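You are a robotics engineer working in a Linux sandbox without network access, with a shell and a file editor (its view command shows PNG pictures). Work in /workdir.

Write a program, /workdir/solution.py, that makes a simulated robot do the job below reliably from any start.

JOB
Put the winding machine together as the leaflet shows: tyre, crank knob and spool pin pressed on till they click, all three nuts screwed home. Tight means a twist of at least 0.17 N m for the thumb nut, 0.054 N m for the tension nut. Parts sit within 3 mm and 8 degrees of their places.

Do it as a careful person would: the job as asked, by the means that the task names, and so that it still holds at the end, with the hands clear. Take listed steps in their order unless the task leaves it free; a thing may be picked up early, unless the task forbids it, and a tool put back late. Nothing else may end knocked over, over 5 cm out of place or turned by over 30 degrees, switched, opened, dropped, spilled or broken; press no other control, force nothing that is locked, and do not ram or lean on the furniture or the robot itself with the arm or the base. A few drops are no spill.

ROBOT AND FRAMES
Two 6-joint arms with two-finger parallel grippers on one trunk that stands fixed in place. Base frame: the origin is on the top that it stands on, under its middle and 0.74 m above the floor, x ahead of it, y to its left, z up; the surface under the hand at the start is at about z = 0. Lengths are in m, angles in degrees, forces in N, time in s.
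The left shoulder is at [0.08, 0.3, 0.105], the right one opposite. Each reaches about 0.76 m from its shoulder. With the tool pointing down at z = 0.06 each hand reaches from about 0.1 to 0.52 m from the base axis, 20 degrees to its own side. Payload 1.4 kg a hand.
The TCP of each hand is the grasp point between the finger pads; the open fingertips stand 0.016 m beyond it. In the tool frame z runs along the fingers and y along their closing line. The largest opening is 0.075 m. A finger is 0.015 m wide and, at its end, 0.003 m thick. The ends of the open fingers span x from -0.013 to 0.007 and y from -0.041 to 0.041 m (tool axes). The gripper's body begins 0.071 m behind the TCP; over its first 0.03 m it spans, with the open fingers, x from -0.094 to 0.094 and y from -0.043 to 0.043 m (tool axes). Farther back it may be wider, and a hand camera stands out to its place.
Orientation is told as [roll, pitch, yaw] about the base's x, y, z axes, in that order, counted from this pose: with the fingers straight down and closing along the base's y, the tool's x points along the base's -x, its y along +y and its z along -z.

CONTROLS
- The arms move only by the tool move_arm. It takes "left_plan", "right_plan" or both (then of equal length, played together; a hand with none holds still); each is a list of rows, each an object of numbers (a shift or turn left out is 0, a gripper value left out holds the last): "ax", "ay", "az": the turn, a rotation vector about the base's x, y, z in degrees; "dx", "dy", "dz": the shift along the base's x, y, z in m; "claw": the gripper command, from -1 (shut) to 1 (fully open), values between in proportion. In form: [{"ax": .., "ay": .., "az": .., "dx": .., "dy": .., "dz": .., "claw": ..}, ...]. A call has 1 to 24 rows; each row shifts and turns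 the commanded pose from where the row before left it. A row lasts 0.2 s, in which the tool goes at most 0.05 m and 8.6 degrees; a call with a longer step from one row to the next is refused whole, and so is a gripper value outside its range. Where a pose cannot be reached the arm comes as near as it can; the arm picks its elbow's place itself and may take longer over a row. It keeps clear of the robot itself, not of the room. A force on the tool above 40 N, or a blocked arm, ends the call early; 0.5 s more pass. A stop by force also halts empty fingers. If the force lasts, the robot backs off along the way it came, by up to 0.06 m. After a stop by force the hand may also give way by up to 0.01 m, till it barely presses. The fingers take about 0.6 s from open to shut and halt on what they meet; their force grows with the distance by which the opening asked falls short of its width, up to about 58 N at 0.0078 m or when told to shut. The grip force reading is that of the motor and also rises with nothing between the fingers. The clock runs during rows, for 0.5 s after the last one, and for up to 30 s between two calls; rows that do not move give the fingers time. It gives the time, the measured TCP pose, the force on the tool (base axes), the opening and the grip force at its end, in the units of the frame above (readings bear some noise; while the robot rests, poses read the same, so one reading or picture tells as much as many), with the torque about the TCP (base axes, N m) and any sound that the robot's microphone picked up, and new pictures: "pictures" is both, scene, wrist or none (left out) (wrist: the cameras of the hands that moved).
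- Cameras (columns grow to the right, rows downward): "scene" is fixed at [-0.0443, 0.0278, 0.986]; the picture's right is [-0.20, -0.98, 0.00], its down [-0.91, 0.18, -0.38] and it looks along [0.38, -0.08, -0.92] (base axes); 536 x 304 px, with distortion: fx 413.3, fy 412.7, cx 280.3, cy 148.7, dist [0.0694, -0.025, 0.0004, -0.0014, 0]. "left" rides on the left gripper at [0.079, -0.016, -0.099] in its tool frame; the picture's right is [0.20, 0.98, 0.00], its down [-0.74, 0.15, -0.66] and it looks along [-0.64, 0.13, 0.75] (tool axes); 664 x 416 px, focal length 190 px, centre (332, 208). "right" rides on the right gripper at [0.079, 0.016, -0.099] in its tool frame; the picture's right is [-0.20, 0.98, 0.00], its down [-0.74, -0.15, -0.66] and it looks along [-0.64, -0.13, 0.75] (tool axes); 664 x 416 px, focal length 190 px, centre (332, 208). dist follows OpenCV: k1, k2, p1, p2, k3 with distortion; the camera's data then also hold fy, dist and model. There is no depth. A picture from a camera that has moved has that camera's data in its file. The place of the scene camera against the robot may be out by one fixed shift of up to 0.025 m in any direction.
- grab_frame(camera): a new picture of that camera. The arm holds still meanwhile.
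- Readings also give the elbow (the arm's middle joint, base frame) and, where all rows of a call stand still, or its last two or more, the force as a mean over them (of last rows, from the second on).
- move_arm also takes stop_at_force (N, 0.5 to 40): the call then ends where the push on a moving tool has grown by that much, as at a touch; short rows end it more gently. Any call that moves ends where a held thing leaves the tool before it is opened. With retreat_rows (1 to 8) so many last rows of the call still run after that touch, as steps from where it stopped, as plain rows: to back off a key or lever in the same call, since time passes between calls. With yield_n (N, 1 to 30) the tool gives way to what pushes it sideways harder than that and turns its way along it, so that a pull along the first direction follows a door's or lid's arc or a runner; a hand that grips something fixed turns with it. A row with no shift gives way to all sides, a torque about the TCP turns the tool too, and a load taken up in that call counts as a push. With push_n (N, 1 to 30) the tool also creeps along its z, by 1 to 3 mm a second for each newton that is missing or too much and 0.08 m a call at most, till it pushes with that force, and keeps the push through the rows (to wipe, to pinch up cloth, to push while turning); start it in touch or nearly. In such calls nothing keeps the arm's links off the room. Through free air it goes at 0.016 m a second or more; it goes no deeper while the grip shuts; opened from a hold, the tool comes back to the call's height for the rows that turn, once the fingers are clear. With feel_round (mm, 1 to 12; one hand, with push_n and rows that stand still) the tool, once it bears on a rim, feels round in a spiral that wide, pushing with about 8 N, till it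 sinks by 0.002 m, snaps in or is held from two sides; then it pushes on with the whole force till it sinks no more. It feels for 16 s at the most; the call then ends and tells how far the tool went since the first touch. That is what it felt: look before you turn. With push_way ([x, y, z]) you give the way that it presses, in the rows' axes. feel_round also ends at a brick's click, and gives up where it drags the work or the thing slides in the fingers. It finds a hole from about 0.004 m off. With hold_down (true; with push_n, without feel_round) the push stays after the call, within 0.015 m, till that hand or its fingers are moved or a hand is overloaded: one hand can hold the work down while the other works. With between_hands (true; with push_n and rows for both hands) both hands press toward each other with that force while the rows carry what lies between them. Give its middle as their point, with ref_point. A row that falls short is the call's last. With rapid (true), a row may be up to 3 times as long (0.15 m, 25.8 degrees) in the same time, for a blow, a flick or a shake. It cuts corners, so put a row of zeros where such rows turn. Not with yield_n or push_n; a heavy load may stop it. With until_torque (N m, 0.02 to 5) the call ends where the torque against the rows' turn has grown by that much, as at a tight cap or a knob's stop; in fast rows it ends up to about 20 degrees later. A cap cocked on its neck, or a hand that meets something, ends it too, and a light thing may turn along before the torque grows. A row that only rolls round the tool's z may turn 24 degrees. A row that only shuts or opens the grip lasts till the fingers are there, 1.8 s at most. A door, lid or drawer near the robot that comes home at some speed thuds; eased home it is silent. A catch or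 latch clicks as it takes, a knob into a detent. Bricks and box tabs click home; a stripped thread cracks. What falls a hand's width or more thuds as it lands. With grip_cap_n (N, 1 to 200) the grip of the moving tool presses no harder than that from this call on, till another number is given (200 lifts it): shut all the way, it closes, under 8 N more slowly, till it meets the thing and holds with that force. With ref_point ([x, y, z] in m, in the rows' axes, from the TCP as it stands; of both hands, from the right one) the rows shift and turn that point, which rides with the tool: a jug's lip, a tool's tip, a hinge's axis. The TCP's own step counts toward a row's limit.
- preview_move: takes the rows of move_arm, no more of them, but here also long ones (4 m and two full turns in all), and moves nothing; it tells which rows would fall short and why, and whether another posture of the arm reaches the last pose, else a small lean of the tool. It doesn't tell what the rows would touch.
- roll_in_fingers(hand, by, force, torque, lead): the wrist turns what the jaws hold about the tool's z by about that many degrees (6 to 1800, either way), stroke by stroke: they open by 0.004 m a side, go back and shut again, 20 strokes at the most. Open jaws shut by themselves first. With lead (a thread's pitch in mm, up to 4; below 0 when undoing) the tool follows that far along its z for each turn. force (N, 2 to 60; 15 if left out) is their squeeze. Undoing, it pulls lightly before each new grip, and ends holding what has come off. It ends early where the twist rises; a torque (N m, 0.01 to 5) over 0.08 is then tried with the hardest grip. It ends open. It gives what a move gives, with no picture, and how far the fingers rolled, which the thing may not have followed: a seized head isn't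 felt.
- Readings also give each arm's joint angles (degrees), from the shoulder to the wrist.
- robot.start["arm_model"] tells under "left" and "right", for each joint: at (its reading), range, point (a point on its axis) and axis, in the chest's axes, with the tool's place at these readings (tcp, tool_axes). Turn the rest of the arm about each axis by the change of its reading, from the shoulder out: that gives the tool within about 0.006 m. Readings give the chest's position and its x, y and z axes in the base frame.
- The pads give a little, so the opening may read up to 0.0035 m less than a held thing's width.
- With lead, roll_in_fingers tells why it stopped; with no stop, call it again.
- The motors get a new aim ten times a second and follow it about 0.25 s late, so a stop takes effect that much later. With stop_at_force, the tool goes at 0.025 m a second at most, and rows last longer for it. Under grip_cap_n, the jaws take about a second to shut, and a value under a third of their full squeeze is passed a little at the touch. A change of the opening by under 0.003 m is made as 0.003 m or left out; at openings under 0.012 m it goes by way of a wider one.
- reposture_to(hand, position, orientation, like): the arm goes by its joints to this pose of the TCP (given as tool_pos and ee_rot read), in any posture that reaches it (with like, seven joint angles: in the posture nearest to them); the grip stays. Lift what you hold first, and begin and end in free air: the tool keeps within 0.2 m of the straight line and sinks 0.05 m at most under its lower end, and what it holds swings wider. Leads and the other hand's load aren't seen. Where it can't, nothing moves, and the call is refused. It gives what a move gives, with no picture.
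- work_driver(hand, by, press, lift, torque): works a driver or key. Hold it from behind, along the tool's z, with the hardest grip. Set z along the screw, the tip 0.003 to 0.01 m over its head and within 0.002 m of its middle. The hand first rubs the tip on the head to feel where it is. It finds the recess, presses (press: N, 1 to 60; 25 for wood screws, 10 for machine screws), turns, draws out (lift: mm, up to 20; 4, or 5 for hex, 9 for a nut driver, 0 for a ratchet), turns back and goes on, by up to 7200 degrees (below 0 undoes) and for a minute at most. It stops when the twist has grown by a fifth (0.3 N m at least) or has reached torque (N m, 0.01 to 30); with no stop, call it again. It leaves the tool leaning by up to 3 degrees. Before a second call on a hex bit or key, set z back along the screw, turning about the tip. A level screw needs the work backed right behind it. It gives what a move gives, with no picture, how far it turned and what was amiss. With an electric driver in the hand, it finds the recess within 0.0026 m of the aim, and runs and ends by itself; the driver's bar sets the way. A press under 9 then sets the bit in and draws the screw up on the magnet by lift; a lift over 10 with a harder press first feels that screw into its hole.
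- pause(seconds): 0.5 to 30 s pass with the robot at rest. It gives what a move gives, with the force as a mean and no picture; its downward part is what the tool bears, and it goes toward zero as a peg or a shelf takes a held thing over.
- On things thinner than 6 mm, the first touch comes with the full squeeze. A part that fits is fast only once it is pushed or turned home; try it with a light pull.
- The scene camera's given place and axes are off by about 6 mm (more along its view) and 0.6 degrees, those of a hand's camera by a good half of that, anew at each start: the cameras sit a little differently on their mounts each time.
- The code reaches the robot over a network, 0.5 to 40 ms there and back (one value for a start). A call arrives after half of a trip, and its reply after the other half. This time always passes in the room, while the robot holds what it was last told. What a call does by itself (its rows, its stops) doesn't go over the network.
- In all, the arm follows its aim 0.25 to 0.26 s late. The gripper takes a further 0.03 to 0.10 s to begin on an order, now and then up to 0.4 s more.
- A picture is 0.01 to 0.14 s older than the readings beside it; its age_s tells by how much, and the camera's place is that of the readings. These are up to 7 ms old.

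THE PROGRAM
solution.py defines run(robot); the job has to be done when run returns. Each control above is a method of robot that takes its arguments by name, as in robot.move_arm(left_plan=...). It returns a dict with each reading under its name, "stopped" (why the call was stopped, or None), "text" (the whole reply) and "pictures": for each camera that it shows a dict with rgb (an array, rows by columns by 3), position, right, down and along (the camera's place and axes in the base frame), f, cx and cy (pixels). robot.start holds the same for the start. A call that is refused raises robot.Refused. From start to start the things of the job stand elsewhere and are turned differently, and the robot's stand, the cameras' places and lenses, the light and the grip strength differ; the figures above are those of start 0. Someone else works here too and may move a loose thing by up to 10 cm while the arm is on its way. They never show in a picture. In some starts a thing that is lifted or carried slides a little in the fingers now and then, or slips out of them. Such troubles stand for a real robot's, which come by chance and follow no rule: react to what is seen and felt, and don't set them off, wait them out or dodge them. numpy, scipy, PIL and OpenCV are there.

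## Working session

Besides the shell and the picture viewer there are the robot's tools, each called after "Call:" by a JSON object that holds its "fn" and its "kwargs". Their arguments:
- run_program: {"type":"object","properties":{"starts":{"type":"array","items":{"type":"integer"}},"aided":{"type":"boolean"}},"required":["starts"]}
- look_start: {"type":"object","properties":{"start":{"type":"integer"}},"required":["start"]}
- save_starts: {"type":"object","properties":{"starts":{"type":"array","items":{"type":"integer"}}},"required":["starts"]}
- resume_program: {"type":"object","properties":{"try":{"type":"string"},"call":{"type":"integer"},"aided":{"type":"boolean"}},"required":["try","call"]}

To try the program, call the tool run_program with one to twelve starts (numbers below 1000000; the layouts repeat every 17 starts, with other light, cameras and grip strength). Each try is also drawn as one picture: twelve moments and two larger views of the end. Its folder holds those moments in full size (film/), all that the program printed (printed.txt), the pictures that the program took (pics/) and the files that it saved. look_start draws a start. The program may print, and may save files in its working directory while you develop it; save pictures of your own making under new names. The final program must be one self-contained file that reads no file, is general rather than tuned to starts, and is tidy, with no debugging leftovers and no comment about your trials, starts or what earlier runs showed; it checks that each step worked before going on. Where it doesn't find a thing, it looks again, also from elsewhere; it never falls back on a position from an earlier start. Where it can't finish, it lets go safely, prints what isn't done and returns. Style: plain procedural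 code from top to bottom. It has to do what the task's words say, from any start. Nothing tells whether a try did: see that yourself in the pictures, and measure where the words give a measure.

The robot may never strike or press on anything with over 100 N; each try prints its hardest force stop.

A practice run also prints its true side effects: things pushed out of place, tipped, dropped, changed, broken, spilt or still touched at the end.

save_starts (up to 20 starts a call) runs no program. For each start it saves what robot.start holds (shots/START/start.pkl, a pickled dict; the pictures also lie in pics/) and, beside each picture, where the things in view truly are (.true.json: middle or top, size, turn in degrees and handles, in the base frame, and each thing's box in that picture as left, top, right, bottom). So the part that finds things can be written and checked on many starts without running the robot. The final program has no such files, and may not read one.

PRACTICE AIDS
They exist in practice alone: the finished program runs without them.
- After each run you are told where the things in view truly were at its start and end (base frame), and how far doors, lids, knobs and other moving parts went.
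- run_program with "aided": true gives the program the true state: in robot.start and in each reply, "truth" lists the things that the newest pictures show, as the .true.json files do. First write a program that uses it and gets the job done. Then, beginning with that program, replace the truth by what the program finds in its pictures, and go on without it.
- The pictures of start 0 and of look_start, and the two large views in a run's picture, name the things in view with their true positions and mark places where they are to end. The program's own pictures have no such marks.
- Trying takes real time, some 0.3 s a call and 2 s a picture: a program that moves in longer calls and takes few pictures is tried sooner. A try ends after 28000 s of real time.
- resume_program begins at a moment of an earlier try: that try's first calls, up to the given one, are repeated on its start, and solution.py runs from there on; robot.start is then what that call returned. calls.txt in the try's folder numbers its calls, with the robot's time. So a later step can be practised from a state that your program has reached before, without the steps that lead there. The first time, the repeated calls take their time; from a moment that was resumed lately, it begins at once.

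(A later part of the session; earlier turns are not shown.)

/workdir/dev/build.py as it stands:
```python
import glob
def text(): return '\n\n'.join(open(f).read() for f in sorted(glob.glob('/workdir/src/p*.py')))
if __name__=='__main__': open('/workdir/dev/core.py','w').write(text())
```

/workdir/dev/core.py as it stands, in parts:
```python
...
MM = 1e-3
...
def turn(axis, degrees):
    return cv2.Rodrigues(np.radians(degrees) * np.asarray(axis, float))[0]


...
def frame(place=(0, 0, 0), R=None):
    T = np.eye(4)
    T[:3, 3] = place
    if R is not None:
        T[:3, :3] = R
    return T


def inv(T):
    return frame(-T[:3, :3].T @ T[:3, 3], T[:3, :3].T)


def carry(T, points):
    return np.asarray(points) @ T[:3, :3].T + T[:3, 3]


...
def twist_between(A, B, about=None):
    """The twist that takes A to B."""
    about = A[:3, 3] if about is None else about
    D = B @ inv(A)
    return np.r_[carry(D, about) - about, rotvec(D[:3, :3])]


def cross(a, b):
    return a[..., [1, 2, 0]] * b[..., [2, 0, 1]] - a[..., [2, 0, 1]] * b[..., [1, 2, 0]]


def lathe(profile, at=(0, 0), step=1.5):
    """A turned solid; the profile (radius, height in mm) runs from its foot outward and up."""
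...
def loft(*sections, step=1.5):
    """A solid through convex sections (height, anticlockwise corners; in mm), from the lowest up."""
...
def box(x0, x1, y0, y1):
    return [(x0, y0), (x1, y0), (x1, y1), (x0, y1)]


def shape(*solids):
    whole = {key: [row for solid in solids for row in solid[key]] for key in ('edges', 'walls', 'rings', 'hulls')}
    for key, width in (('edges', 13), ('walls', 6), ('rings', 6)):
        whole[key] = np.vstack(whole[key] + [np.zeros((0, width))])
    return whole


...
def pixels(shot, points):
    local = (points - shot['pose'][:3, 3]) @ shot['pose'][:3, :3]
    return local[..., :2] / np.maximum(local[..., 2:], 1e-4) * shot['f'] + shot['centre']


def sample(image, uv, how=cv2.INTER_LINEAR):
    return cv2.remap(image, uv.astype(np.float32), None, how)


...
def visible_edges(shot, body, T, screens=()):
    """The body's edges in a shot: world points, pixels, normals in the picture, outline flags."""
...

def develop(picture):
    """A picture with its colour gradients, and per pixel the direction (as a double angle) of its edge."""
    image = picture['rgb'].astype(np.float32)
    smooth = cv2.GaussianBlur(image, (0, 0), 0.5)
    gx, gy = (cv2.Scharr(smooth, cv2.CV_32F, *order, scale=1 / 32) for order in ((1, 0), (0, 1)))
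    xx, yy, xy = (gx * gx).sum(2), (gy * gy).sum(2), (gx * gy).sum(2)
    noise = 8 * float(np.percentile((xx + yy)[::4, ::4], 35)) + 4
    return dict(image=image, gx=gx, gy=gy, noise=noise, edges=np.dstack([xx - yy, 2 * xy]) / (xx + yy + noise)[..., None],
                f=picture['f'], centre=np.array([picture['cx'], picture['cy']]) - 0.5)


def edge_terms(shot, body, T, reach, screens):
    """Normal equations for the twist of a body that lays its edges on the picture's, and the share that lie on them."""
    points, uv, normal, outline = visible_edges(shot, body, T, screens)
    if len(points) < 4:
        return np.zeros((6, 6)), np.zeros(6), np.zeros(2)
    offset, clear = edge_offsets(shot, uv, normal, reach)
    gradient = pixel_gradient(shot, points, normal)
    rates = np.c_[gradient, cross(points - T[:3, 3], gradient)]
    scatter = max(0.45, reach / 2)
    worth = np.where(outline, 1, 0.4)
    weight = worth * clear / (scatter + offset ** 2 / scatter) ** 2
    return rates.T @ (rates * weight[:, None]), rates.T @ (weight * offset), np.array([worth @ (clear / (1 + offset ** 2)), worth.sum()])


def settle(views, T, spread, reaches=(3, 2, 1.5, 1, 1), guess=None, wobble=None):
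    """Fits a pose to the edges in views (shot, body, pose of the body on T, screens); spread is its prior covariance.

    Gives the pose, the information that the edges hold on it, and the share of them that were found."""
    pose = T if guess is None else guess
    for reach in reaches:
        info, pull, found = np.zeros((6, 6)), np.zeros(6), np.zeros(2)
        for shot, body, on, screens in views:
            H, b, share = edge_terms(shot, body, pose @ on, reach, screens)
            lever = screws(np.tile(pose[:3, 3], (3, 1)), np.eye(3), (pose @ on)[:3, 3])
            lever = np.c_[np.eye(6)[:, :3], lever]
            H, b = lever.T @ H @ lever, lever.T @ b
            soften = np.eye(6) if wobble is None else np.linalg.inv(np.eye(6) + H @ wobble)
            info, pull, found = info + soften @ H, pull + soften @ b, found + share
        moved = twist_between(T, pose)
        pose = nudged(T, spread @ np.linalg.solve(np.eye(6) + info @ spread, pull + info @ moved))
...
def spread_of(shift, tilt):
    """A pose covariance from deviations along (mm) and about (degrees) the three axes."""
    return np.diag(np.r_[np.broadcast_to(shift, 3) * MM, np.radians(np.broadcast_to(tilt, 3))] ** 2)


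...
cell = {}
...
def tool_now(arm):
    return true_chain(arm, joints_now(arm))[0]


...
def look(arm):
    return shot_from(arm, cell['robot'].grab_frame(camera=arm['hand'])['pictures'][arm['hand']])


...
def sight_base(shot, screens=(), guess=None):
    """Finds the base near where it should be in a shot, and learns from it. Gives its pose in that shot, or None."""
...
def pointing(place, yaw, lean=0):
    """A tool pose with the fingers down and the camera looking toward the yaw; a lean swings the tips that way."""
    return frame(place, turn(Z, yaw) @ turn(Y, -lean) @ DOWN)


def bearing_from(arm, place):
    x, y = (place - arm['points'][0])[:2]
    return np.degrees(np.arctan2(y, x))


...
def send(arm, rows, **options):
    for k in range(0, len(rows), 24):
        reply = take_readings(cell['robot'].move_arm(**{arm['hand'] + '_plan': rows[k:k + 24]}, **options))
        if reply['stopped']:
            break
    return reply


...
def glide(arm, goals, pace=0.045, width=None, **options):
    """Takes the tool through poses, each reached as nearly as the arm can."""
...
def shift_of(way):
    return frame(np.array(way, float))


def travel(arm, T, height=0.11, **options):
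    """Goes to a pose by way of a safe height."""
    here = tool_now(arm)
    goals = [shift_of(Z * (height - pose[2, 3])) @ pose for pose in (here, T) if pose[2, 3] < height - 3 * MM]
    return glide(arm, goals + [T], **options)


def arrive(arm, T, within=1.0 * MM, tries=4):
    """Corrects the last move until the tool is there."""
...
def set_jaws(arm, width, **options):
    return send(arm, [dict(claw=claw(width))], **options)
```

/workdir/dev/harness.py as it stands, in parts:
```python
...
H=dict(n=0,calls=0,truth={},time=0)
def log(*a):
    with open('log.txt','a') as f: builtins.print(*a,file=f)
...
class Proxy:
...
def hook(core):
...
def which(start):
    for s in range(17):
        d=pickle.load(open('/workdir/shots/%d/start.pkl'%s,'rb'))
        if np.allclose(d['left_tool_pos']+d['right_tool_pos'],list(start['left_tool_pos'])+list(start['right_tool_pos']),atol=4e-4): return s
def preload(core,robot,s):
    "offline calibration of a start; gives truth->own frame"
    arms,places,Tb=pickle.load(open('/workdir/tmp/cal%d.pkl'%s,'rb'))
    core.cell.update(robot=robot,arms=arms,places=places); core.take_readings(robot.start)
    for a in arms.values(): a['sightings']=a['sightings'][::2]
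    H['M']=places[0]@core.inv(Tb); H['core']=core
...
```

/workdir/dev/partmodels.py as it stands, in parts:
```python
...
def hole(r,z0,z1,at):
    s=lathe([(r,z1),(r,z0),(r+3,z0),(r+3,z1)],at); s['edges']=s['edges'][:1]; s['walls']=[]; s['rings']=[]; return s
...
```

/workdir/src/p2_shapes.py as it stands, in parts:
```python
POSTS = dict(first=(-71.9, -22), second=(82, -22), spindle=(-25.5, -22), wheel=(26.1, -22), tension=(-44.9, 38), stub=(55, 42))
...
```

```bash
cd /workdir
cat >> src/p2_shapes.py <<'E'


def turned(*profile):
    return shape(lathe(profile))


def bore(radius, depth, at):
    """The upper rim of a round hole."""
    rim = lathe([(radius, depth), (radius, 0), (radius + 1, 0), (radius + 1, depth)], at)
    return dict(edges=rim['edges'][:1], walls=[], rings=[], hulls=[])


def square_bore(half, depth):
    """The upper rim of a square hole."""
    rims = np.array(loft((depth - 1, box(-half, half, -half, half)), (depth, box(-half, half, -half, half)))['edges'])
    rim = rims[rims[:, 2] > (depth - 0.1) * MM]
    rim[:, 6:9] *= -1
    return dict(edges=[rim], walls=[], rings=[], hulls=[])


def nut(radius, collar, hole):
    return turned((hole, 0), (collar, 0), (collar, 4.6), (radius, 4.6), (radius, 13.9), (hole, 13.9))


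CRANK_HALF = [(-9.8, -5.3), (-8.5, -8.3), (-5.5, -9.6), (31.3, -7.2), (34.4, -5.9), (35.7, -2.9)]
CRANK_OUTLINE = CRANK_HALF + [(x, -y) for x, y in CRANK_HALF[::-1]]
CRANK_THROW = 27.9
BAR_HOLES = dict(first=(-76.9, 3.2), spindle=(-30.6, 6.35), wheel=(21, 9.35), second=(76.9, 3.2))
BODIES = {
    'spindle': turned((0, 0.2), (10.9, 0.2), (10.9, 1.7), (7.95, 1.7), (7.95, 12.5), (5.95, 14.9), (5.95, 31.6), (2.55, 31.6),
                      (2.55, 44.8), (1.55, 46), (0, 46)),
    'tyre': turned((8.05, 1.2), (12.85, 1.2), (12.85, 8.6), (8.05, 8.6)),
    'wheel': shape(lathe([(0, 0.3), (37.7, 0.3), (37.7, 11.4), (31.8, 11.4), (31.8, 5.3), (11.7, 5.3), (8.85, 8.7), (8.85, 35.6), (0, 35.6)]),
                   loft((35.6, box(-4.5, 4.5, -4.5, 4.5)), (44.5, box(-4.5, 4.5, -4.5, 4.5)), (46, box(-3.5, 3.5, -3.5, 3.5)))),
    'spacer': turned((3.2, 0.5), (7.65, 0.5), (7.65, 19.5), (3.2, 19.5)),
    'bar': shape(loft((0.25, box(-90.9, 90.9, -15, 15)), (7.8, box(-90.9, 90.9, -15, 15)), step=2.5),
                 *[bore(radius, 7.8, (x, 0)) for x, radius in BAR_HOLES.values()]),
    'thumb nut': nut(11.9, 8.4, 2.9),
    'disc': turned((4.5, 0), (10.7, 0), (13, 3), (10.7, 6), (4.5, 6), (3.6, 5), (3.6, 1)),
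    'tension nut': nut(10.6, 7.3, 2.5),
    'crank': shape(loft((0.2, CRANK_OUTLINE), (8.9, CRANK_OUTLINE)), square_bore(4.55, 8.9),
                   lathe([(0, 8.9), (3, 8.9), (3, 17.8), (2, 19), (0, 19)], (CRANK_THROW, 0))),
    'knob': turned((3.9, 0.4), (6.5, 0.4), (6.8, 5.6), (8.35, 14), (8.2, 23), (5.7, 27.4), (0, 27.4), (0, 10), (3.9, 10)),
    'spool pin': turned((3.6, 0.2), (9.9, 0.2), (9.9, 11.7), (2.95, 11.7), (2.95, 54), (1.45, 57), (0, 57), (0, 9), (3.6, 9)),
    'bobbin': turned((3.1, 0.3), (10, 0.3), (10, 1), (4.35, 1), (4.35, 11), (10, 11), (10, 11.7), (3.1, 11.7)),
    'spool': turned((4, 0.7), (13.9, 0.7), (13.9, 3.2), (13.1, 3.2), (13.1, 39.9), (13.9, 39.9), (13.9, 42.4), (4, 42.4)),
}
E
python - <<'E'
s=open('/workdir/src/p3_see.py').read()
a=s.index('def develop'); b=s.index('def edge_terms')
s=s[:a]+'''def develop(picture):
    """A picture with its colour gradients, and per pixel the direction (as a double angle) of a sharp edge there."""
    image = picture['rgb'].astype(np.float32)
    smooth = cv2.GaussianBlur(image, (0, 0), 0.5)
    gx, gy = (cv2.Scharr(smooth, cv2.CV_32F, *order, scale=1 / 32) for order in ((1, 0), (0, 1)))
    xx, yy, xy = (np.einsum('ijk,ijk->ij', a, b) for a, b in ((gx, gx), (gy, gy), (gx, gy)))
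    noise = 8 * float(np.percentile((xx + yy)[::4, ::4], 35)) + 4
    slope = np.sqrt(xx + yy)
    ridge = np.clip(3 * (slope - 0.85 * cv2.GaussianBlur(slope, (0, 0), 1.5)) / (slope + noise ** 0.5), 0, 1)
    edges = np.dstack([xx - yy, 2 * xy]) * (ridge / (xx + yy + noise / 4))[..., None]
    return dict(image=image, gx=gx, gy=gy, noise=noise, edges=edges, f=picture['f'], centre=np.array([picture['cx'], picture['cy']]) - 0.5)


def agreement(shot, body, T, screens, shifts):
    """For each shift of a body, how much of its edges lies along the picture's; and how much there is to see."""
    points, _, normal, outline = visible_edges(shot, body, T, screens)
    if len(points) < 4:
        return np.zeros(len(shifts)), 0
    worth = np.where(outline, 1, 0.6)
    wanted = np.c_[normal[:, 0] ** 2 - normal[:, 1] ** 2, 2 * normal[:, 0] * normal[:, 1]] * worth[:, None]
    field = sample(shot['edges'], pixels(shot, points + shifts[:, None]))
    return field.reshape(len(shifts), -1) @ wanted.ravel(), worth.sum()


def grid(x, y, z=0, step=0.6):
    """Shifts up to so many millimetres either way."""
    ticks = [np.arange(-round(reach / step), round(reach / step) + 1) * step * MM for reach in (x, y, z)]
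    return np.stack(np.meshgrid(*ticks), -1).reshape(-1, 3)


def search(views, poses, shifts):
    """Of the poses, each with any of the shifts, the one whose edges agree best with the views; and how well."""
    best = -1, poses[0]
    for T in poses:
        scores = [agreement(shot, body, T @ on, screens, shifts) for shot, body, on, screens in views]
        merit = sum(score for score, _ in scores) / (sum(count for _, count in scores) + 8)
        if merit.max() > best[0]:
            best = merit.max(), frame(shifts[merit.argmax()]) @ T
    return best[1], best[0]


'''+s[b:]
open('/workdir/src/p3_see.py','w').write(s)
E
python dev/build.py
cat > dev/exp.py <<'E'
from harness import *
import core; hook(core)
from core import *
I=np.eye(4)
TN={'spindle':'winder spindle','tyre':'rubber tyre','wheel':'drive wheel','bar':'bearing bar','disc':'tension disc','crank':'crank arm','knob':'crank knob','bobbin':'steel bobbin','spool':'winder spool'}
# hand, width, tip height over foot, height, grip
P={'spindle':('left',12,18,46,25),'tyre':('left',26,2.5,10,6),'wheel':('right',17.7,18,46,40),'spacer':('right',15.3,9,20,25),'bar':('right',30,0.5,8,50),'thumb nut':('right',24,4.5,14,25),
'disc':('left',26,-1,6,20),'tension nut':('left',21.2,4.5,14,25),'crank':('right',19,1.5,19,30),'knob':('left',16.6,13,28,50),'spool pin':('left',20,2.5,57,50),'bobbin':('left',20,1.5,12,20),'spool':('left',28,28,43,20)}
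def yaw_of(T): return np.degrees(np.arctan2(T[1,0],T[0,0]))
def up(mm): return shift_of(Z*mm*MM)
def tpose(name,k=0):
    t=H['truth'][TN.get(name,name)][k]; c=carry(H['M'],np.array(t['centre']))
    return frame(c,turn(Z,t['yaw']+yaw_of(H['M'])))@frame((-0.013 if name=='crank' else 0,0,-P[name][3]/2*MM))
def pick(name,T,yaw,at=(0,0)):
    h,w,tip,ht,g=P[name]; A=cell['arms'][h]; body=BODIES[name]
    def G(T,y): return pointing(carry(T,np.r_[at,tip+16.5]*MM),y)
    hov=max(25,ht-tip+12); az=bearing_from(A,T[:3,3]); y1=yaw+(70 if (yaw-az+180)%360-180<0 else -70)
    travel(A,up(hov)@G(T,y1),width=0.06); s1=look(A); glide(A,[up(hov)@G(T,yaw)]); s2=look(A)
    views=[(s,body,I,s['hand']) for s in(s1,s2)]
    poses=[T,T@frame(R=turn(Z,180))] if name=='bar' else [T,T@frame((0.026,0,0),turn(Z,180))] if name=='crank' else [T]
    T1,m=search(views,poses,grid(5,5,1.6,0.8))
    T2,info,f=settle(views,T1,spread_of((2,2,1.5),(0.3,0.3,3 if name in('bar','crank','wheel') else 0.01)),(1.5,1,1,1),wobble=spread_of(0.3,0.15))
    log('PICK',name,'merit %.2f found %.2f'%(m,f),(T2-T)[:3,3]*1e3,yaw_of(T2)-yaw_of(T))
    if name in('bar','crank'): yaw+=(yaw_of(T2)-yaw+90)%180-90
    glide(A,[up(hov)@G(T2,yaw)],width=(w+14)*MM); glide(A,[up(3)@G(T2,yaw)],pace=0.02); arrive(A,G(T2,yaw)); look(A)
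    set_jaws(A,0,grip_cap_n=g); held=inv(tool_now(A))@T2; held[1,3]=0 if name not in('bar','crank') else held[1,3]-carry(held,np.r_[at,0]*MM)[1]
    log('  prior',held[:3,3]*1e3)
    held=inhand(A,name,held,look(A)); glide(A,[up(25)@tool_now(A)],pace=0.015)
    return A,held
def inhand(A,name,held,s):
    T=s['tool']@held; R=s['tool'][:3,:3]; views=[(s,BODIES[name],I,s['hand'])]; K=np.kron(np.eye(2),R)
    T1,m=search(views,[T],grid(4,1,0,0.5)@R.T)
    T2,info,f=settle(views,T,K@spread_of((2,0.5,0.4),(0.7,2,2 if name in('bar','crank','wheel') else 0.01))@K.T,(1.5,1,1,1),guess=T1)
    held=inv(s['tool'])@T2; log('  HELD merit %.2f found %.2f'%(m,f),held[:3,3]*1e3,'axis',np.degrees(held[:2,2]))
    return held
def seatpose(post,z,yaw=0): return cell['places'][-1]@frame(np.r_[POSTS[post] if isinstance(post,str) else post,z]*MM,turn(Z,yaw))
def hover(A,name,held,S,top,yaw,screens=(),height=0.125):
    "S seat pose; gives tool pose at seat and refined held"
    def tool_for(S,held):
        if name in('bar','crank','wheel'): return S@inv(held)
        T=pointing((0,0,0),yaw); a=(T@held)[:3,2]; R=cv2.Rodrigues(np.cross(a,Z))[0]; T=frame(R=R)@T
        return shift_of(S[:3,3]-(T@held)[:3,3])@T
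    lift=top-S[2,3]*1e3+3
    travel(A,up(lift+6)@tool_for(S,held),height); arrive(A,up(lift)@tool_for(S,held),2*MM,2); s=look(A)
    held=inhand(A,name,held,s); Pb=sight_base(s,[(BODIES[name],s['tool']@held)]+list(screens)); B=cell['places'][-1]
    log('  base found %.2f'%s['found'],(Pb@inv(B)@S-S)[:3,3]*1e3); S=shift_of((Pb@inv(B)@S-S)[:3,3])@S
    return tool_for(S,held),held,lift
def state(A,T,tag=''):
    d=twist_between(T,tool_now(A)); log('   >>',tag,d[:3]*1e3,np.degrees(d[3:])); return d[2]*1e3
def setup(robot):
    s=which(robot.start); preload(core,Proxy(robot),s); return s,cell['arms']['left'],cell['arms']['right']
def home(A): travel(A,pointing((0.27,0.3*A['side'],0.14),0),0.13)
E
cat > solution.py <<'E'
import sys; sys.path.insert(0,'/workdir/dev')
from exp import *
def run(robot):
    s,L,R=setup(robot)
    name,post,z,top={5:('spindle','spindle',14,29.5),9:('spacer','first',13,53),0:('disc','tension',21,45),16:('wheel','wheel',14,29.5)}[s]
    T=tpose(name); A=cell['arms'][P[name][0]]
    A,held=pick(name,T,bearing_from(A,T[:3,3])+(45 if s==0 else 0))
    S=seatpose(post,z); yaw=bearing_from(A,S[:3,3])
    if name=='wheel': S=S@frame(R=turn(Z,yaw-yaw_of(S)-(yaw_of(tool_now(A))-180-yaw_of(tool_now(A)@held))))
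    G,held,lift=hover(A,name,held,S,top,yaw)
    for off in((0,0),(1,0),(-1,0),(0,1),(0,-1),(2,0),(-2,0),(0,2),(0,-2),(3,0),(0,-3)):
        o=shift_of(turn(Z,yaw)@np.r_[off,0]*MM)
        glide(A,[up(lift+3)@o@G],pace=0.01); arrive(A,up(lift-1)@o@G,0.6*MM,5); log('TRY',off); state(A,G,'start')
        send(A,[{}]*10,push_n=4); d=state(A,G,'pushed')
        if d>lift-8:
            send(A,[{}]*2,push_n=8,feel_round=4); d=state(A,G,'felt')
        t=tool_now(A); glide(A,[up(4)@t],pace=0.004); glide(A,[up(lift+4-d)@t],pace=0.004); held=inhand(A,name,held,look(A))
E
```

```text
(no output)
```

Call:
{"fn": "run_program", "kwargs": {"starts": [5,9,0,16], "aided": true}}

```text
start 5: the program ran to its end; ended at 187 s after 125 calls; force stops 0; side effects: wind spindle is still touched; picture: runs/012_start5/film.png
truly, at the start (base frame, m): winding machine base middle [0.289, -0.004, 0.027], turned 1.0 degrees; winder spindle middle [0.267, 0.238, 0.029], turned 157.0 degrees; drive wheel middle [0.344, -0.18, 0.029], turned -87.0 degrees; spacer middle [0.339, -0.293, 0.016], turned 83.0 degrees; spacer middle [0.262, -0.321, 0.016], turned 92.0 degrees; bearing bar middle [0.427, -0.23, 0.017], turned -87.0 degrees; crank arm middle [0.264, -0.182, 0.016], turned -87.0 degrees; steel bobbin middle [0.309, 0.251, 0.012], turned -163.0 degrees; tension disc middle [0.347, 0.312, 0.016], turned -90.0 degrees; tension disc middle [0.347, 0.25, 0.016], turned -90.0 degrees; winder spool middle [0.403, 0.311, 0.028], turned 162.0 degrees; rubber tyre middle [0.14, 0.257, 0.005], turned -83.0 degrees; thumb nut middle [0.279, -0.259, 0.013], turned -87.0 degrees; thumb nut middle [0.313, -0.331, 0.013], turned -6.0 degrees; crank knob middle [0.264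, 0.312, 0.014], turned 144.0 degrees; tension nut middle [0.437, 0.198, 0.013], turned -73.0 degrees
truly, at the end (base frame, m): winding machine base middle [0.289, -0.004, 0.027], turned 1.0 degrees; winder spindle middle [0.26, -0.029, 0.053], turned 111.0 degrees; drive wheel middle [0.344, -0.18, 0.029], turned -87.0 degrees; spacer middle [0.339, -0.293, 0.016], turned 83.0 degrees; spacer middle [0.262, -0.321, 0.016], turned 92.0 degrees; bearing bar middle [0.427, -0.23, 0.017], turned -87.0 degrees; crank arm middle [0.264, -0.182, 0.016], turned -87.0 degrees; steel bobbin middle [0.309, 0.251, 0.012], turned -163.0 degrees; tension disc middle [0.347, 0.312, 0.016], turned -90.0 degrees; tension disc middle [0.347, 0.25, 0.016], turned -90.0 degrees; winder spool middle [0.403, 0.311, 0.028], turned 162.0 degrees; thumb nut middle [0.279, -0.259, 0.013], turned -87.0 degrees; thumb nut middle [0.313, -0.331, 0.013], turned -6.0 degrees; crank knob middle [0.263, 0.311, 0.014], turned -134.0 degrees; tension nut middle [0.437, 0.198, 0.013], turned -73.0 degrees; spool pin middle [0.408, 0.247, 0.013], turned -19.0 degrees

start 9: the program ran to its end; ended at 185 s after 125 calls; force stops 0; side effects: wind spacer0 is still touched; picture: runs/012_start9/film.png
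truly, at the start (base frame, m): winding machine base middle [0.299, 0.013, 0.027], turned 150.0 degrees; winder spindle middle [0.361, 0.185, 0.029], turned -87.0 degrees; drive wheel middle [0.337, -0.168, 0.029], turned 55.0 degrees; spacer middle [0.322, -0.259, 0.016], turned -5.0 degrees; spacer middle [0.386, -0.278, 0.016], turned 104.0 degrees; bearing bar middle [0.432, -0.231, 0.017], turned -86.0 degrees; crank arm middle [0.248, -0.209, 0.016], turned -58.0 degrees; steel bobbin middle [0.139, 0.244, 0.006], turned -136.0 degrees; tension disc middle [0.355, 0.309, 0.016], turned -87.0 degrees; tension disc middle [0.358, 0.247, 0.016], turned -87.0 degrees; winder spool middle [0.454, 0.324, 0.028], turned 118.0 degrees; rubber tyre middle [0.136, 0.199, 0.005], turned 87.0 degrees; thumb nut middle [0.284, -0.262, 0.013], turned -86.0 degrees; thumb nut middle [0.294, -0.309, 0.013], turned -33.0 degrees; crank knob middle [0.172, 0.31, 0.008], turned 136.0 degrees; tension nut middle [0.266, 0.159, 0.013], turned 24.0 degrees
truly, at the end (base frame, m): winding machine base middle [0.299, 0.013, 0.027], turned 150.0 degrees; winder spindle middle [0.361, 0.185, 0.029], turned -87.0 degrees; drive wheel middle [0.337, -0.168, 0.029], turned 55.0 degrees; spacer middle [0.373, -0.007, 0.063], turned 31.0 degrees; bearing bar middle [0.432, -0.231, 0.017], turned -86.0 degrees; steel bobbin middle [0.139, 0.244, 0.006], turned -136.0 degrees; tension disc middle [0.355, 0.309, 0.016], turned -87.0 degrees; tension disc middle [0.358, 0.247, 0.016], turned -87.0 degrees; winder spool middle [0.454, 0.324, 0.028], turned 118.0 degrees; rubber tyre middle [0.136, 0.199, 0.005], turned 87.0 degrees; thumb nut middle [0.294, -0.309, 0.013], turned -33.0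 degrees; crank knob middle [0.172, 0.31, 0.008], turned 136.0 degrees; tension nut middle [0.266, 0.159, 0.013], turned 24.0 degrees; spool pin middle [0.425, 0.244, 0.013], turned -92.0 degrees; spindle tray middle [0.358, 0.247, 0.009], turned -87.0 degrees; winder leaflet middle [0.624, -0.011, 0.133], turned -88.0 degrees

start 0: the program ran to its end; ended at 130 s after 128 calls; force stops 0; side effects: none; picture: runs/012_start0/film.png
truly, at the start (base frame, m): winding machine base middle [0.291, 0.002, 0.027], turned 171.0 degrees; winder spindle middle [0.354, 0.2, 0.029], turned -93.0 degrees; drive wheel middle [0.383, -0.184, 0.029], turned -102.0 degrees; spacer middle [0.492, -0.346, 0.008], turned 81.0 degrees; spacer middle [0.401, -0.282, 0.016], turned -31.0 degrees; bearing bar middle [0.449, -0.255, 0.017], turned -102.0 degrees; crank arm middle [0.305, -0.165, 0.016], turned -102.0 degrees; steel bobbin middle [0.165, 0.195, 0.006], turned -102.0 degrees; tension disc middle [0.36, 0.324, 0.016], turned -93.0 degrees; tension disc middle [0.357, 0.262, 0.016], turned -93.0 degrees; winder spool middle [0.404, 0.332, 0.028], turned 17.0 degrees; rubber tyre middle [0.29, 0.225, 0.011], turned -76.0 degrees; thumb nut middle [0.313, -0.301, 0.013], turned 9.0 degrees; thumb nut middle [0.342, -0.263, 0.013], turned 164.0 degrees; crank knob middle [0.159, 0.249, 0.008], turned 117.0 degrees; tension nut middle [0.403, 0.208, 0.013], turned -9.0 degrees
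truly, at the end (base frame, m): winding machine base middle [0.291, 0.002, 0.027], turned 171.0 degrees; drive wheel middle [0.383, -0.184, 0.029], turned -102.0 degrees; spacer middle [0.492, -0.346, 0.008], turned 81.0 degrees; spacer middle [0.401, -0.282, 0.016], turned -31.0 degrees; bearing bar middle [0.449, -0.255, 0.017], turned -102.0 degrees; crank arm middle [0.305, -0.165, 0.016], turned -102.0 degrees; steel bobbin middle [0.165, 0.195, 0.006], turned -102.0 degrees; tension disc middle [0.36, 0.324, 0.016], turned -93.0 degrees; tension disc middle [0.357, 0.262, 0.016], turned -93.0 degrees; winder spool middle [0.403, 0.334, 0.028], turned 12.0 degrees; thumb nut middle [0.313, -0.301, 0.013], turned 9.0 degrees; thumb nut middle [0.342, -0.263, 0.013], turned 164.0 degrees; tension nut middle [0.403, 0.208, 0.013], turned -9.0 degrees; spool pin middle [0.425, 0.254, 0.013], turned 61.0 degrees; wheel tray middle [0.366, -0.237, 0.007], turned -102.0 degrees; winder leaflet middle [0.622, 0.007, 0.133], turned -91.0 degrees

start 16: the program ran to its end; ended at 211 s after 123 calls; force stops 0; side effects: wind wheel is still touched; picture: runs/012_start16/film.png
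truly, at the start (base frame, m): winding machine base middle [0.299, -0.01, 0.027], turned 5.0 degrees; winder spindle middle [0.162, 0.244, 0.023], turned 96.0 degrees; drive wheel middle [0.352, -0.19, 0.029], turned -90.0 degrees; spacer middle [0.219, -0.348, 0.01], turned -67.0 degrees; spacer middle [0.473, -0.369, 0.01], turned -9.0 degrees; bearing bar middle [0.432, -0.245, 0.017], turned -90.0 degrees; crank arm middle [0.386, -0.332, 0.016], turned -111.0 degrees; steel bobbin middle [0.277, 0.324, 0.012], turned -85.0 degrees; tension disc middle [0.352, 0.33, 0.016], turned -85.0 degrees; tension disc middle [0.357, 0.268, 0.016], turned -85.0 degrees; winder spool middle [0.43, 0.337, 0.028], turned -85.0 degrees; rubber tyre middle [0.154, 0.302, 0.005], turned -81.0 degrees; thumb nut middle [0.282, -0.265, 0.013], turned -90.0 degrees; thumb nut middle [0.261, -0.32, 0.013], turned -54.0 degrees; crank knob middle [0.264, 0.193, 0.014], turned -81.0 degrees; tension nut middle [0.458, 0.191, 0.013], turned -44.0 degrees
truly, at the end (base frame, m): winding machine base middle [0.299, -0.01, 0.027], turned 5.0 degrees; winder spindle middle [0.162, 0.244, 0.023], turned 96.0 degrees; drive wheel middle [0.332, -0.031, 0.053], turned -65.0 degrees; spacer middle [0.219, -0.348, 0.01], turned -67.0 degrees; spacer middle [0.473, -0.369, 0.01], turned -9.0 degrees; bearing bar middle [0.432, -0.245, 0.017], turned -90.0 degrees; crank arm middle [0.386, -0.332, 0.016], turned -111.0 degrees; steel bobbin middle [0.277, 0.324, 0.012], turned -85.0 degrees; tension disc middle [0.352, 0.33, 0.016], turned -85.0 degrees; tension disc middle [0.357, 0.268, 0.016], turned -85.0 degrees; winder spool middle [0.43, 0.337, 0.028], turned -85.0 degrees; rubber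 tyre middle [0.154, 0.302, 0.005], turned -81.0 degrees; crank knob middle [0.264, 0.193, 0.014], turned -81.0 degrees; tension nut middle [0.458, 0.191, 0.013], turned -44.0 degrees; spool pin middle [0.412, 0.207, 0.013], turned 95.0 degrees; spindle tray middle [0.357, 0.268, 0.009], turned -85.0 degrees
```

```bash
cd /workdir; for s in 5 9 0 16; do echo == $s; grep -E "PICK|prior|HELD|base found|TRY|>>|feel_round" runs/012_start$s/log.txt | sed -e 's/.*-> p/     p/' | cut -c1-330 | paste -sd' ' | sed -e 's/TRY/\nTRY/g' -e 's/  */ /g'; done
```

```text
== 5
PICK spindle merit 0.40 found 0.59 [ 0.2 1.6 -0.1] -0.00014660683055467416 prior [-1.6 0. 33.5] HELD merit 0.39 found 0.57 [-2.3 -0.2 33.5] axis [ 0.6 -0.2] HELD merit 0.37 found 0.59 [-3. 0.2 33.5] axis [ 1.6 -0.6] base found 0.72 [-0.5 -0.2 0.7] 
TRY (0, 0) >> start [-0. 0.1 17.8] [ 0.1 0.1 -0.3] >> pushed [ 0.6 -0.3 -0.4] [-0.2 -0.2 -0.3] HELD merit 0.41 found 0.59 [-3.3 0.2 33.6] axis [ 2.1 -0.7] 
TRY (1, 0) >> start [ 1. -0.5 15.9] [ 0. -0.1 0.1] >> pushed [-0. -0.5 -0.5] [-0.1 -0.1 0.1] HELD merit 0.41 found 0.58 [-3.7 0.2 33.6] axis [ 2.7 -0.7] 
TRY (-1, 0) >> start [-0.4 0.8 18.4] [-0.2 -0.1 -0.1] >> pushed [ 0.2 -0.1 -0.7] [-0.6 -0.3 -0.1] HELD merit 0.38 found 0.56 [-3.7 0.2 33.6] axis [ 2.7 -0.7] 
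TRY (0, 1) >> start [ 0.9 0.6 17.5] [0.1 0. 0. ] >> pushed [ 0.7 0.4 -0.1] [-0.2 -0. -0. ] HELD merit 0.40 found 0.59 [-3.8 0.2 33.7] axis [ 2.7 -0.7] 
TRY (0, -1) >> start [-0.6 -0.4 16.9] [0. 0. 0.2] >> pushed [-0.7 -0.5 -1.2] [-0.5 -0.5 0. ] HELD merit 0.39 found 0.58 [-3.7 0.2 33.7] axis [ 2.7 -0.7] 
TRY (2, 0) >> start [ 1.1 -2.2 16.2] [ 0.2 0.1 -0. ] >> pushed [ 1. -2.1 14.5] [-0.4 -0.3 -0. ] p[259.7 -34.9 59.1] F[ 2 -2 1] T[-0.02, -0.05, 0.04] w11.1 g26 stopped in row 2 (left hand): it sank and bears again, or is held from two sides; the commanded pose is now the measured one the left tool went since the first touch: [0.0021, -0.0013, -0.0092] | stopped in row 2 (left hand): it sank and bears again, or is hel >> felt [ 1.8 -3.9 6. ] [-0.9 -0.7 -0. ] HELD merit 0.29 found 0.47 [-0.3 0.5 33.7] axis [ 3. -0.5] 
TRY (-2, 0) >> start [-0.6 0.6 17.1] [ 0.1 0.1 -0. ] >> pushed [-0.4 0. 14.1] [-0.4 -0.2 -0. ] p[256.2 -32.1 65.3] F[-3 5 8] T[-0.02, -0.1, 0.07] w11.1 g25 the left tool went since the first touch: [-0.0002, -0.0005, -0.0008] >> felt [-1.3 -0.9 11.9] [-3.3 -2.4 -0.6] HELD merit 0.30 found 0.48 [-0.4 0.4 33.7] axis [ 2.4 -0.3] 
TRY (0, 2) >> start [ 2.3 1. 16.5] [ 0. -0.1 0.1] >> pushed [ 3.2 -0.4 13.4] [-0.9 -0.7 -0. ] p[258.7 -33.4 57.7] F[-5 7 -3] T[-0.09, -0.08, 0.0] w11.1 g26 stopped in row 2 (left hand): it sank and bears again, or is held from two sides; the commanded pose is now the measured one the left tool went since the first touch: [-0.0019, -0.0026, -0.0093] | stopped in row 2 (left hand): it sank and bears again, or is hel >> felt [ 1.3 -2.1 4.5] [-1.8 -1.7 -0.2] HELD merit 0.30 found 0.48 [-0.4 0.4 33.7] axis [1.9 0.1] 
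TRY (0, -2) >> start [-1.9 -1.2 17.5] [-0. 0. 0.2] >> pushed [-2.2 -1.8 13.5] [-0.4 -0.2 0.1] p[255.7 -33.6 65.1] F[ 1 -2 10] T[0.09, -0.09, 0.0] w11.1 g25 the left tool went since the first touch: [-0.0001, -0.0009, -0.0008] >> felt [-1.6 -2.2 11.8] [-2.5 -1.5 -0.2] HELD merit 0.31 found 0.49 [-0.4 0.4 33.6] axis [1.6 0. ] 
TRY (3, 0) >> start [ 2.2 -1.7 17. ] [-0.1 -0.1 0.1] >> pushed [ 1.2 -1.8 13.5] [-0.3 -0.1 -0. ] p[258.8 -34. 58. ] F[1 0 0] T[0.0, -0.02, 0.01] w11.1 g26 stopped in row 2 (left hand): it sank and bears again, or is held from two sides; the commanded pose is now the measured one the left tool went since the first touch: [0.0004, -0.001, -0.0091] | stopped in row 2 (left hand): it sank and bears again, or is held from >> felt [ 1.3 -2.7 4.8] [-1.2 -1.1 -0. ] HELD merit 0.36 found 0.53 [-0.8 0.3 33.6] axis [1.7 0.1] 
TRY (0, -3) >> start [-2.6 -1.9 16.6] [-0.1 0.1 -0.1] >> pushed [-2.7 -2.1 14. ] [-0.2 0. -0.1] p[254.1 -33.5 65.3] F[ 2 -3 10] T[-0.01, -0.17, 0.06] w11.1 g26 the left tool went since the first touch: [-0.0002, -0.0005, -0.0008] >> felt [-3.4 -2.3 11.9] [-3. -2.1 -0.5] HELD merit 0.31 found 0.51 [-1. 0.5 33.5] axis [ 2. -0.1]
== 9
PICK spacer merit 0.68 found 0.74 [-1.1 -1.7 -1.3] -3.309082938329766e-06 prior [-0.1 0. 24.5] HELD merit 0.59 found 0.68 [-0.7 -0.1 24.2] axis [-0.7 -0.2] HELD merit 0.58 found 0.70 [-0.5 -0. 24.1] axis [-0.9 -0.4] base found 0.70 [-0.2 -0.3 0. ] 
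TRY (0, 0) >> start [-0.4 -0.9 41.3] [-0.1 0. 0.2] >> pushed [ 0.8 0.3 12.9] [ 0. -0. 0.2] HELD merit 0.61 found 0.73 [-0.5 0. 24. ] axis [-0.6 -0.4] 
TRY (1, 0) >> start [ 1.2 0.5 41.6] [ 0.1 -0. -0. ] >> pushed [ 1.4 0.5 12.4] [-0. 0. -0.] HELD merit 0.60 found 0.72 [-0.5 0.1 23.9] axis [-0.6 -0.4] 
TRY (-1, 0) >> start [-0.9 -0.4 44.5] [ 0. -0.2 0.1] >> pushed [ 0.7 0.4 11.6] [-0.2 0.1 0. ] HELD merit 0.60 found 0.73 [-0.5 0.1 23.9] axis [-0.4 -0.5] 
TRY (0, 1) >> start [-0.2 0.8 41.6] [-0.1 -0. 0.1] >> pushed [ 0.1 0.8 10.8] [-0.5 0.3 0.1] HELD merit 0.61 found 0.73 [-0.5 0.1 23.8] axis [-0.4 -0.6] 
TRY (0, -1) >> start [ 0.3 -1.4 44.3] [ 0.3 -0.2 0.1] >> pushed [ 1.6 -0.3 15.4] [0.2 0.1 0.1] HELD merit 0.60 found 0.73 [-0.5 0.1 23.8] axis [-0.2 -0.7] 
TRY (2, 0) >> start [ 1.4 -0.1 43.2] [-0.1 0.2 -0.2] >> pushed [ 1.5 0.6 11.7] [-0.5 0.6 -0. ] HELD merit 0.59 found 0.72 [-0.4 0.2 23.7] axis [-0.2 -0.7] 
TRY (-2, 0) >> start [-1.1 -1. 43.3] [ 0.2 -0.2 0. ] >> pushed [-1.2 -1.3 36.4] [ 0.4 -0.4 0. ] p[372.2 -1. 40.7] F[ 0 -1 0] T[-0.06, 0.02, -0.02] w15.0 g22 stopped in row 2 (right hand): it sank and bears again, or is held from two sides; the commanded pose is now the measured one the right tool went since the first touch: [0.0021, 0.0016, -0.0383] | stopped in row 2 (right hand): it sank and bears again, or is h >> felt [ 1.2 -0.1 -0.3] [ 0.2 -0.3 0. ] HELD merit 0.58 found 0.71 [-0.3 0.2 23.6] axis [-0.6 -0.7] 
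TRY (0, 2) >> start [-1.9 1.3 42.7] [-0.1 0.1 -0. ] >> pushed [-2.5 0.9 36.4] [ 0.2 -0.2 -0. ] p[369.5 -0.3 77.5] F[-6 -4 9] T[0.0, -0.04, -0.09] w15.0 g22 the right tool went since the first touch: [0.0005, -0.0001, 0.0] >> felt [-2.1 1.1 35.3] [ 0.8 -0.2 0.3] HELD merit 0.60 found 0.72 [-0.4 0.1 23.6] axis [-0.4 -0.6] 
TRY (0, -2) >> start [ 2.3 -2.8 44.2] [-0.1 -0.2 0.1] >> pushed [ 3.1 -1.9 36.8] [ 0.3 -0.6 0.1] p[375.7 -3.7 77.6] F[ 0 0 10] T[-0.03, 0.08, -0.03] w15.0 g22 the right tool went since the first touch: [0.0004, -0.0002, -0.0002] >> felt [ 3.7 -1.8 35.5] [ 1.3 -0.4 0.6] HELD merit 0.55 found 0.68 [-0.4 0.1 23.5] axis [-0.4 -0.6] 
TRY (3, 0) >> start [ 2. 2.7 43.8] [-0. -0.1 -0. ] >> pushed [ 1.3 2. 36.2] [ 0.3 -0.5 -0. ] p[372.3 -0.9 41. ] F[-1 0 0] T[-0.02, 0.04, 0.02] w15.0 g22 stopped in row 2 (right hand): it sank and bears again, or is held from two sides; the commanded pose is now the measured one the right tool went since the first touch: [-0.0003, -0.0021, -0.0382] | stopped in row 2 (right hand): it sank and bears again, or is >> felt [ 1. -0. -1.2] [-0.3 -0.2 -0.1] HELD merit 0.62 found 0.72 [-0.2 0.2 23.4] axis [-0.5 -0.7] 
TRY (0, -3) >> start [ 2.5 -2. 43.4] [ 0.3 -0.2 0. ] >> pushed [ 2. -2.9 36.8] [ 0.6 -0.6 -0. ] p[373.8 -4. 76.9] F[ 0 0 12] T[0.01, 0.08, -0.04] w15.0 g22 the right tool went since the first touch: [0.0006, 0.0, -0.0002] >> felt [ 1.8 -2.1 34.7] [ 1.9 -0.8 0.3] HELD merit 0.58 found 0.71 [-0.3 0.1 23.3] axis [-0.1 -0.6]
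== 0
PICK disc merit 0.59 found 0.70 [-2.9 1.7 1.3] 2.4626646677461395e-07 prior [-2. 0. 21.1] HELD merit 0.02 found 0.13 [ 1.3 0.6 21.1] axis [ 1. -4.4] HELD merit 0.04 found 0.14 [ 5.2 0.6 21.1] axis [ 1.5 -4.4] base found 0.68 [ 0.8 -0.5 0.9] 
TRY (0, 0) >> start [ 0.7 0.1 29.5] [-4.2 -3.3 0.5] >> pushed [ 2.3 -1.9 0.6] [-4.2 -3.3 0.5] HELD merit 0.02 found 0.06 [ 2.9 0.6 21.1] axis [ 1.1 -4.4] 
TRY (1, 0) >> start [ 1. -1.5 28.4] [-4.4 -3.5 0.4] >> pushed [ 1.7 -2.6 -4. ] [-4.2 -3.4 0.4] HELD merit 0.03 found 0.04 [ 1.2 0.7 21. ] axis [ 1.2 -4.5] 
TRY (-1, 0) >> start [-0.3 0.3 30.1] [-4.1 -3.3 0.3] >> pushed [-1.4 0.2 16.3] [-4.5 -3.6 0.3] HELD merit -0.01 found 0.11 [ 4.7 0.5 21.1] axis [ 1.8 -4.5] 
TRY (0, 1) >> start [ 1.3 1.2 25.7] [-4. -3.2 0.5] >> pushed [ 2.3 -1.6 2.9] [-4.5 -3.6 0.4] HELD merit 0.03 found 0.04 [ 2.2 0.5 21.1] axis [ 1.5 -4.5] 
TRY (0, -1) >> start [-1.3 -1.1 28.5] [-4. -3.1 0.6] >> pushed [-0.5 -3.6 0.3] [-4. -3.1 0.4] HELD merit 0.01 found 0.05 [ 1.6 0.5 21. ] axis [ 1.4 -4.5] 
TRY (2, 0) >> start [ 1.5 -1.4 26.3] [-4.5 -3.6 0.4] >> pushed [ 1.7 -2.7 -1.4] [-4.7 -3.7 0.4] HELD merit -0.00 found 0.04 [ 0.6 0.7 21. ] axis [ 1.5 -4.5] 
TRY (-2, 0) >> start [-1.1 1.7 24.6] [-3.6 -2.9 0.2] >> pushed [-2.8 1.9 16.6] [-4. -3. 0.2] HELD merit -0.01 found 0.09 [ 4.5 0.9 21.1] axis [ 1.9 -4.5] 
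TRY (0, 2) >> start [ 1.8 1.8 27.5] [-3.9 -3.2 0.4] >> pushed [ 1.4 1.4 16.5] [-4.5 -3.6 0.4] HELD merit 0.05 found 0.13 [ 8.7 0.9 21.1] axis [ 2.2 -4.6] 
TRY (0, -2) >> start [-2.3 -1. 25.8] [-3.9 -3.1 0.6] >> pushed [-1.5 -4.9 -4.9] [-4. -3.1 0.3] HELD merit 0.05 found 0.14 [12.5 1.5 21.2] axis [ 1.7 -4.5] 
TRY (3, 0) >> start [ 1.9 -2. 25.9] [-4.3 -3.4 0.5] >> pushed [ 2. -3. -5.4] [-4.2 -3.3 0.4] HELD merit 0.04 found 0.11 [14.5 2. 21.2] axis [ 1.3 -4.5] 
TRY (0, -3) >> start [-3.7 -2.3 21.4] [-3.7 -3. 0.4] >> pushed [-3.9 -5. 0.6] [-4.2 -3.2 0.3] HELD merit 0.12 found 0.20 [17.3 2.5 21.2] axis [ 2.6 -4.4]
== 16
PICK wheel merit 0.54 found 0.65 [ 0.3 -0.6 -0.9] 0.21440170020163407 prior [ 0.2 0. 33.3] HELD merit 0.56 found 0.68 [ 0.6 -0.2 33. ] axis [-0.5 0.2] HELD merit 0.56 found 0.63 [ 1.3 0. 32.4] axis [-0.6 0.1] base found 0.66 [0.5 0.1 0.8] 
TRY (0, 0) >> start [-0.1 0.3 17.9] [ 0. -0. 0.] >> pushed [ 1.1 1.5 15.1] [ 0.4 -0.4 0.1] p[326.7 -22. 65.1] F[2 2 9] T[-0.05, 0.12, 0.1] w17.1 g36 the right tool went since the first touch: [0.0006, -0.0002, 0.0] >> felt [ 1. 2.3 14.2] [ 0.6 -0.1 -0. ] HELD merit 0.58 found 0.63 [ 1.4 0.1 32. ] axis [-0.5 0.1] 
TRY (1, 0) >> start [-0.4 -0.9 16.5] [-0.5 0.4 0. ] >> pushed [-0.3 0.3 -1.4] [-0.1 -0. 0.1] HELD merit 0.58 found 0.64 [ 1.8 0.2 31.7] axis [-1.1 -0.1] 
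TRY (-1, 0) >> start [-0.8 -1.3 17.5] [ 0.1 -0.1 -0.1] >> pushed [-0.2 -0.5 -1. ] [ 0.5 -0.5 -0. ] HELD merit 0.58 found 0.65 [ 1.9 0.3 31.5] axis [-1.7 -0.3] 
TRY (0, 1) >> start [-0.3 0.8 16. ] [-0.1 0. -0. ] >> pushed [-0.6 0.8 -0.7] [ 0.1 -0.1 -0. ] HELD merit 0.59 found 0.65 [ 2. 0.4 31.1] axis [-2. -0.5] 
TRY (0, -1) >> start [ 0.7 -0.6 17.6] [ 0.1 -0.1 -0.1] >> pushed [-0.1 -0.7 -0.8] [ 0.3 -0.1 0.1] HELD merit 0.59 found 0.65 [ 2.2 0.5 30.9] axis [-2.4 -0.7] 
TRY (2, 0) >> start [ 1. 1.2 17.4] [-0.1 0. 0. ] >> pushed [ 1.4 0.8 14.5] [ 0. -0.2 -0.1] p[328.3 -24.5 64.8] F[-2 -2 8] T[-0.02, 0.03, 0.03] w17.1 g36 the right tool went since the first touch: [0.0005, -0.0002, 0.0] >> felt [ 2.1 0.3 13.5] [ 0.2 -0. -0.4] HELD merit 0.58 found 0.64 [ 2.4 0.5 30.7] axis [-2.7 -0.7] 
TRY (-2, 0) >> start [-1.8 -1.3 19.1] [ 0.1 -0.2 0.1] >> pushed [-1.4 0.3 -1.2] [ 0.7 -0.8 0.2] HELD merit 0.58 found 0.65 [ 2.4 0.6 30.7] axis [-2.7 -1. ] 
TRY (0, 2) >> start [-2.1 1.4 17.1] [-0.2 0.2 -0.1] >> pushed [-0.4 2.4 15.4] [ 0.2 -0.2 -0.1] p[325.4 -21.4 65.2] F[-2 0 10] T[-0.1, 0.11, 0.06] w17.1 g35 the right tool went since the first touch: [0.0006, -0.0003, 0.0] >> felt [-0.5 3.3 13.9] [ 0.6 -0.1 0. ] HELD merit 0.58 found 0.63 [ 2.4 0.5 30.6] axis [-2.7 -0.8] 
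TRY (0, -2) >> start [ 0.5 -1.8 17.5] [ 0. -0.1 0.1] >> pushed [ 1. -2.4 14.1] [ 0.5 -0.6 0. ] p[326.6 -25.7 65. ] F[ 4 3 10] T[-0.03, 0.13, 0.13] w17.1 g36 the right tool went since the first touch: [0.0004, -0.0001, -0.0001] >> felt [ 0.4 -1. 13.2] [ 0.9 -0.5 -0.8] HELD merit 0.58 found 0.64 [ 2.5 0.6 30.6] axis [-2.9 -1. ] 
TRY (3, 0) >> start [ 2.6 2.3 16.9] [ 0. -0.1 0. ] >> pushed [ 2.6 2.6 14.2] [ 0.3 -0.4 -0. ] p[328.9 -21.8 64.9] F[-3 -3 8] T[-0.04, 0.06, 0.01] w17.1 g36 the right tool went since the first touch: [0.0005, -0.0002, 0.0] >> felt [ 2.8 2.8 13.1] [ 0.8 -0.5 -0.7] HELD merit 0.58 found 0.64 [ 2.5 0.6 30.5] axis [-2.9 -1. ] 
TRY (0, -3) >> start [ 2.1 -2.9 18.9] [-0.3 -0.1 -0. ] >> pushed [ 3.8 -1.9 14.2] [ 0.2 -0.4 -0.1] p[329.7 -26.1 64.9] F[-1 0 9] T[-0.04, 0.1, 0.05] w17.1 g36 the right tool went since the first touch: [0.0004, -0.0002, 0.0] >> felt [ 3.5 -1.4 13.2] [ 0.7 -0.6 -0.5] HELD merit 0.58 found 0.65 [ 2.6 0.6 30.6] axis [-3.1 -1. ]
```

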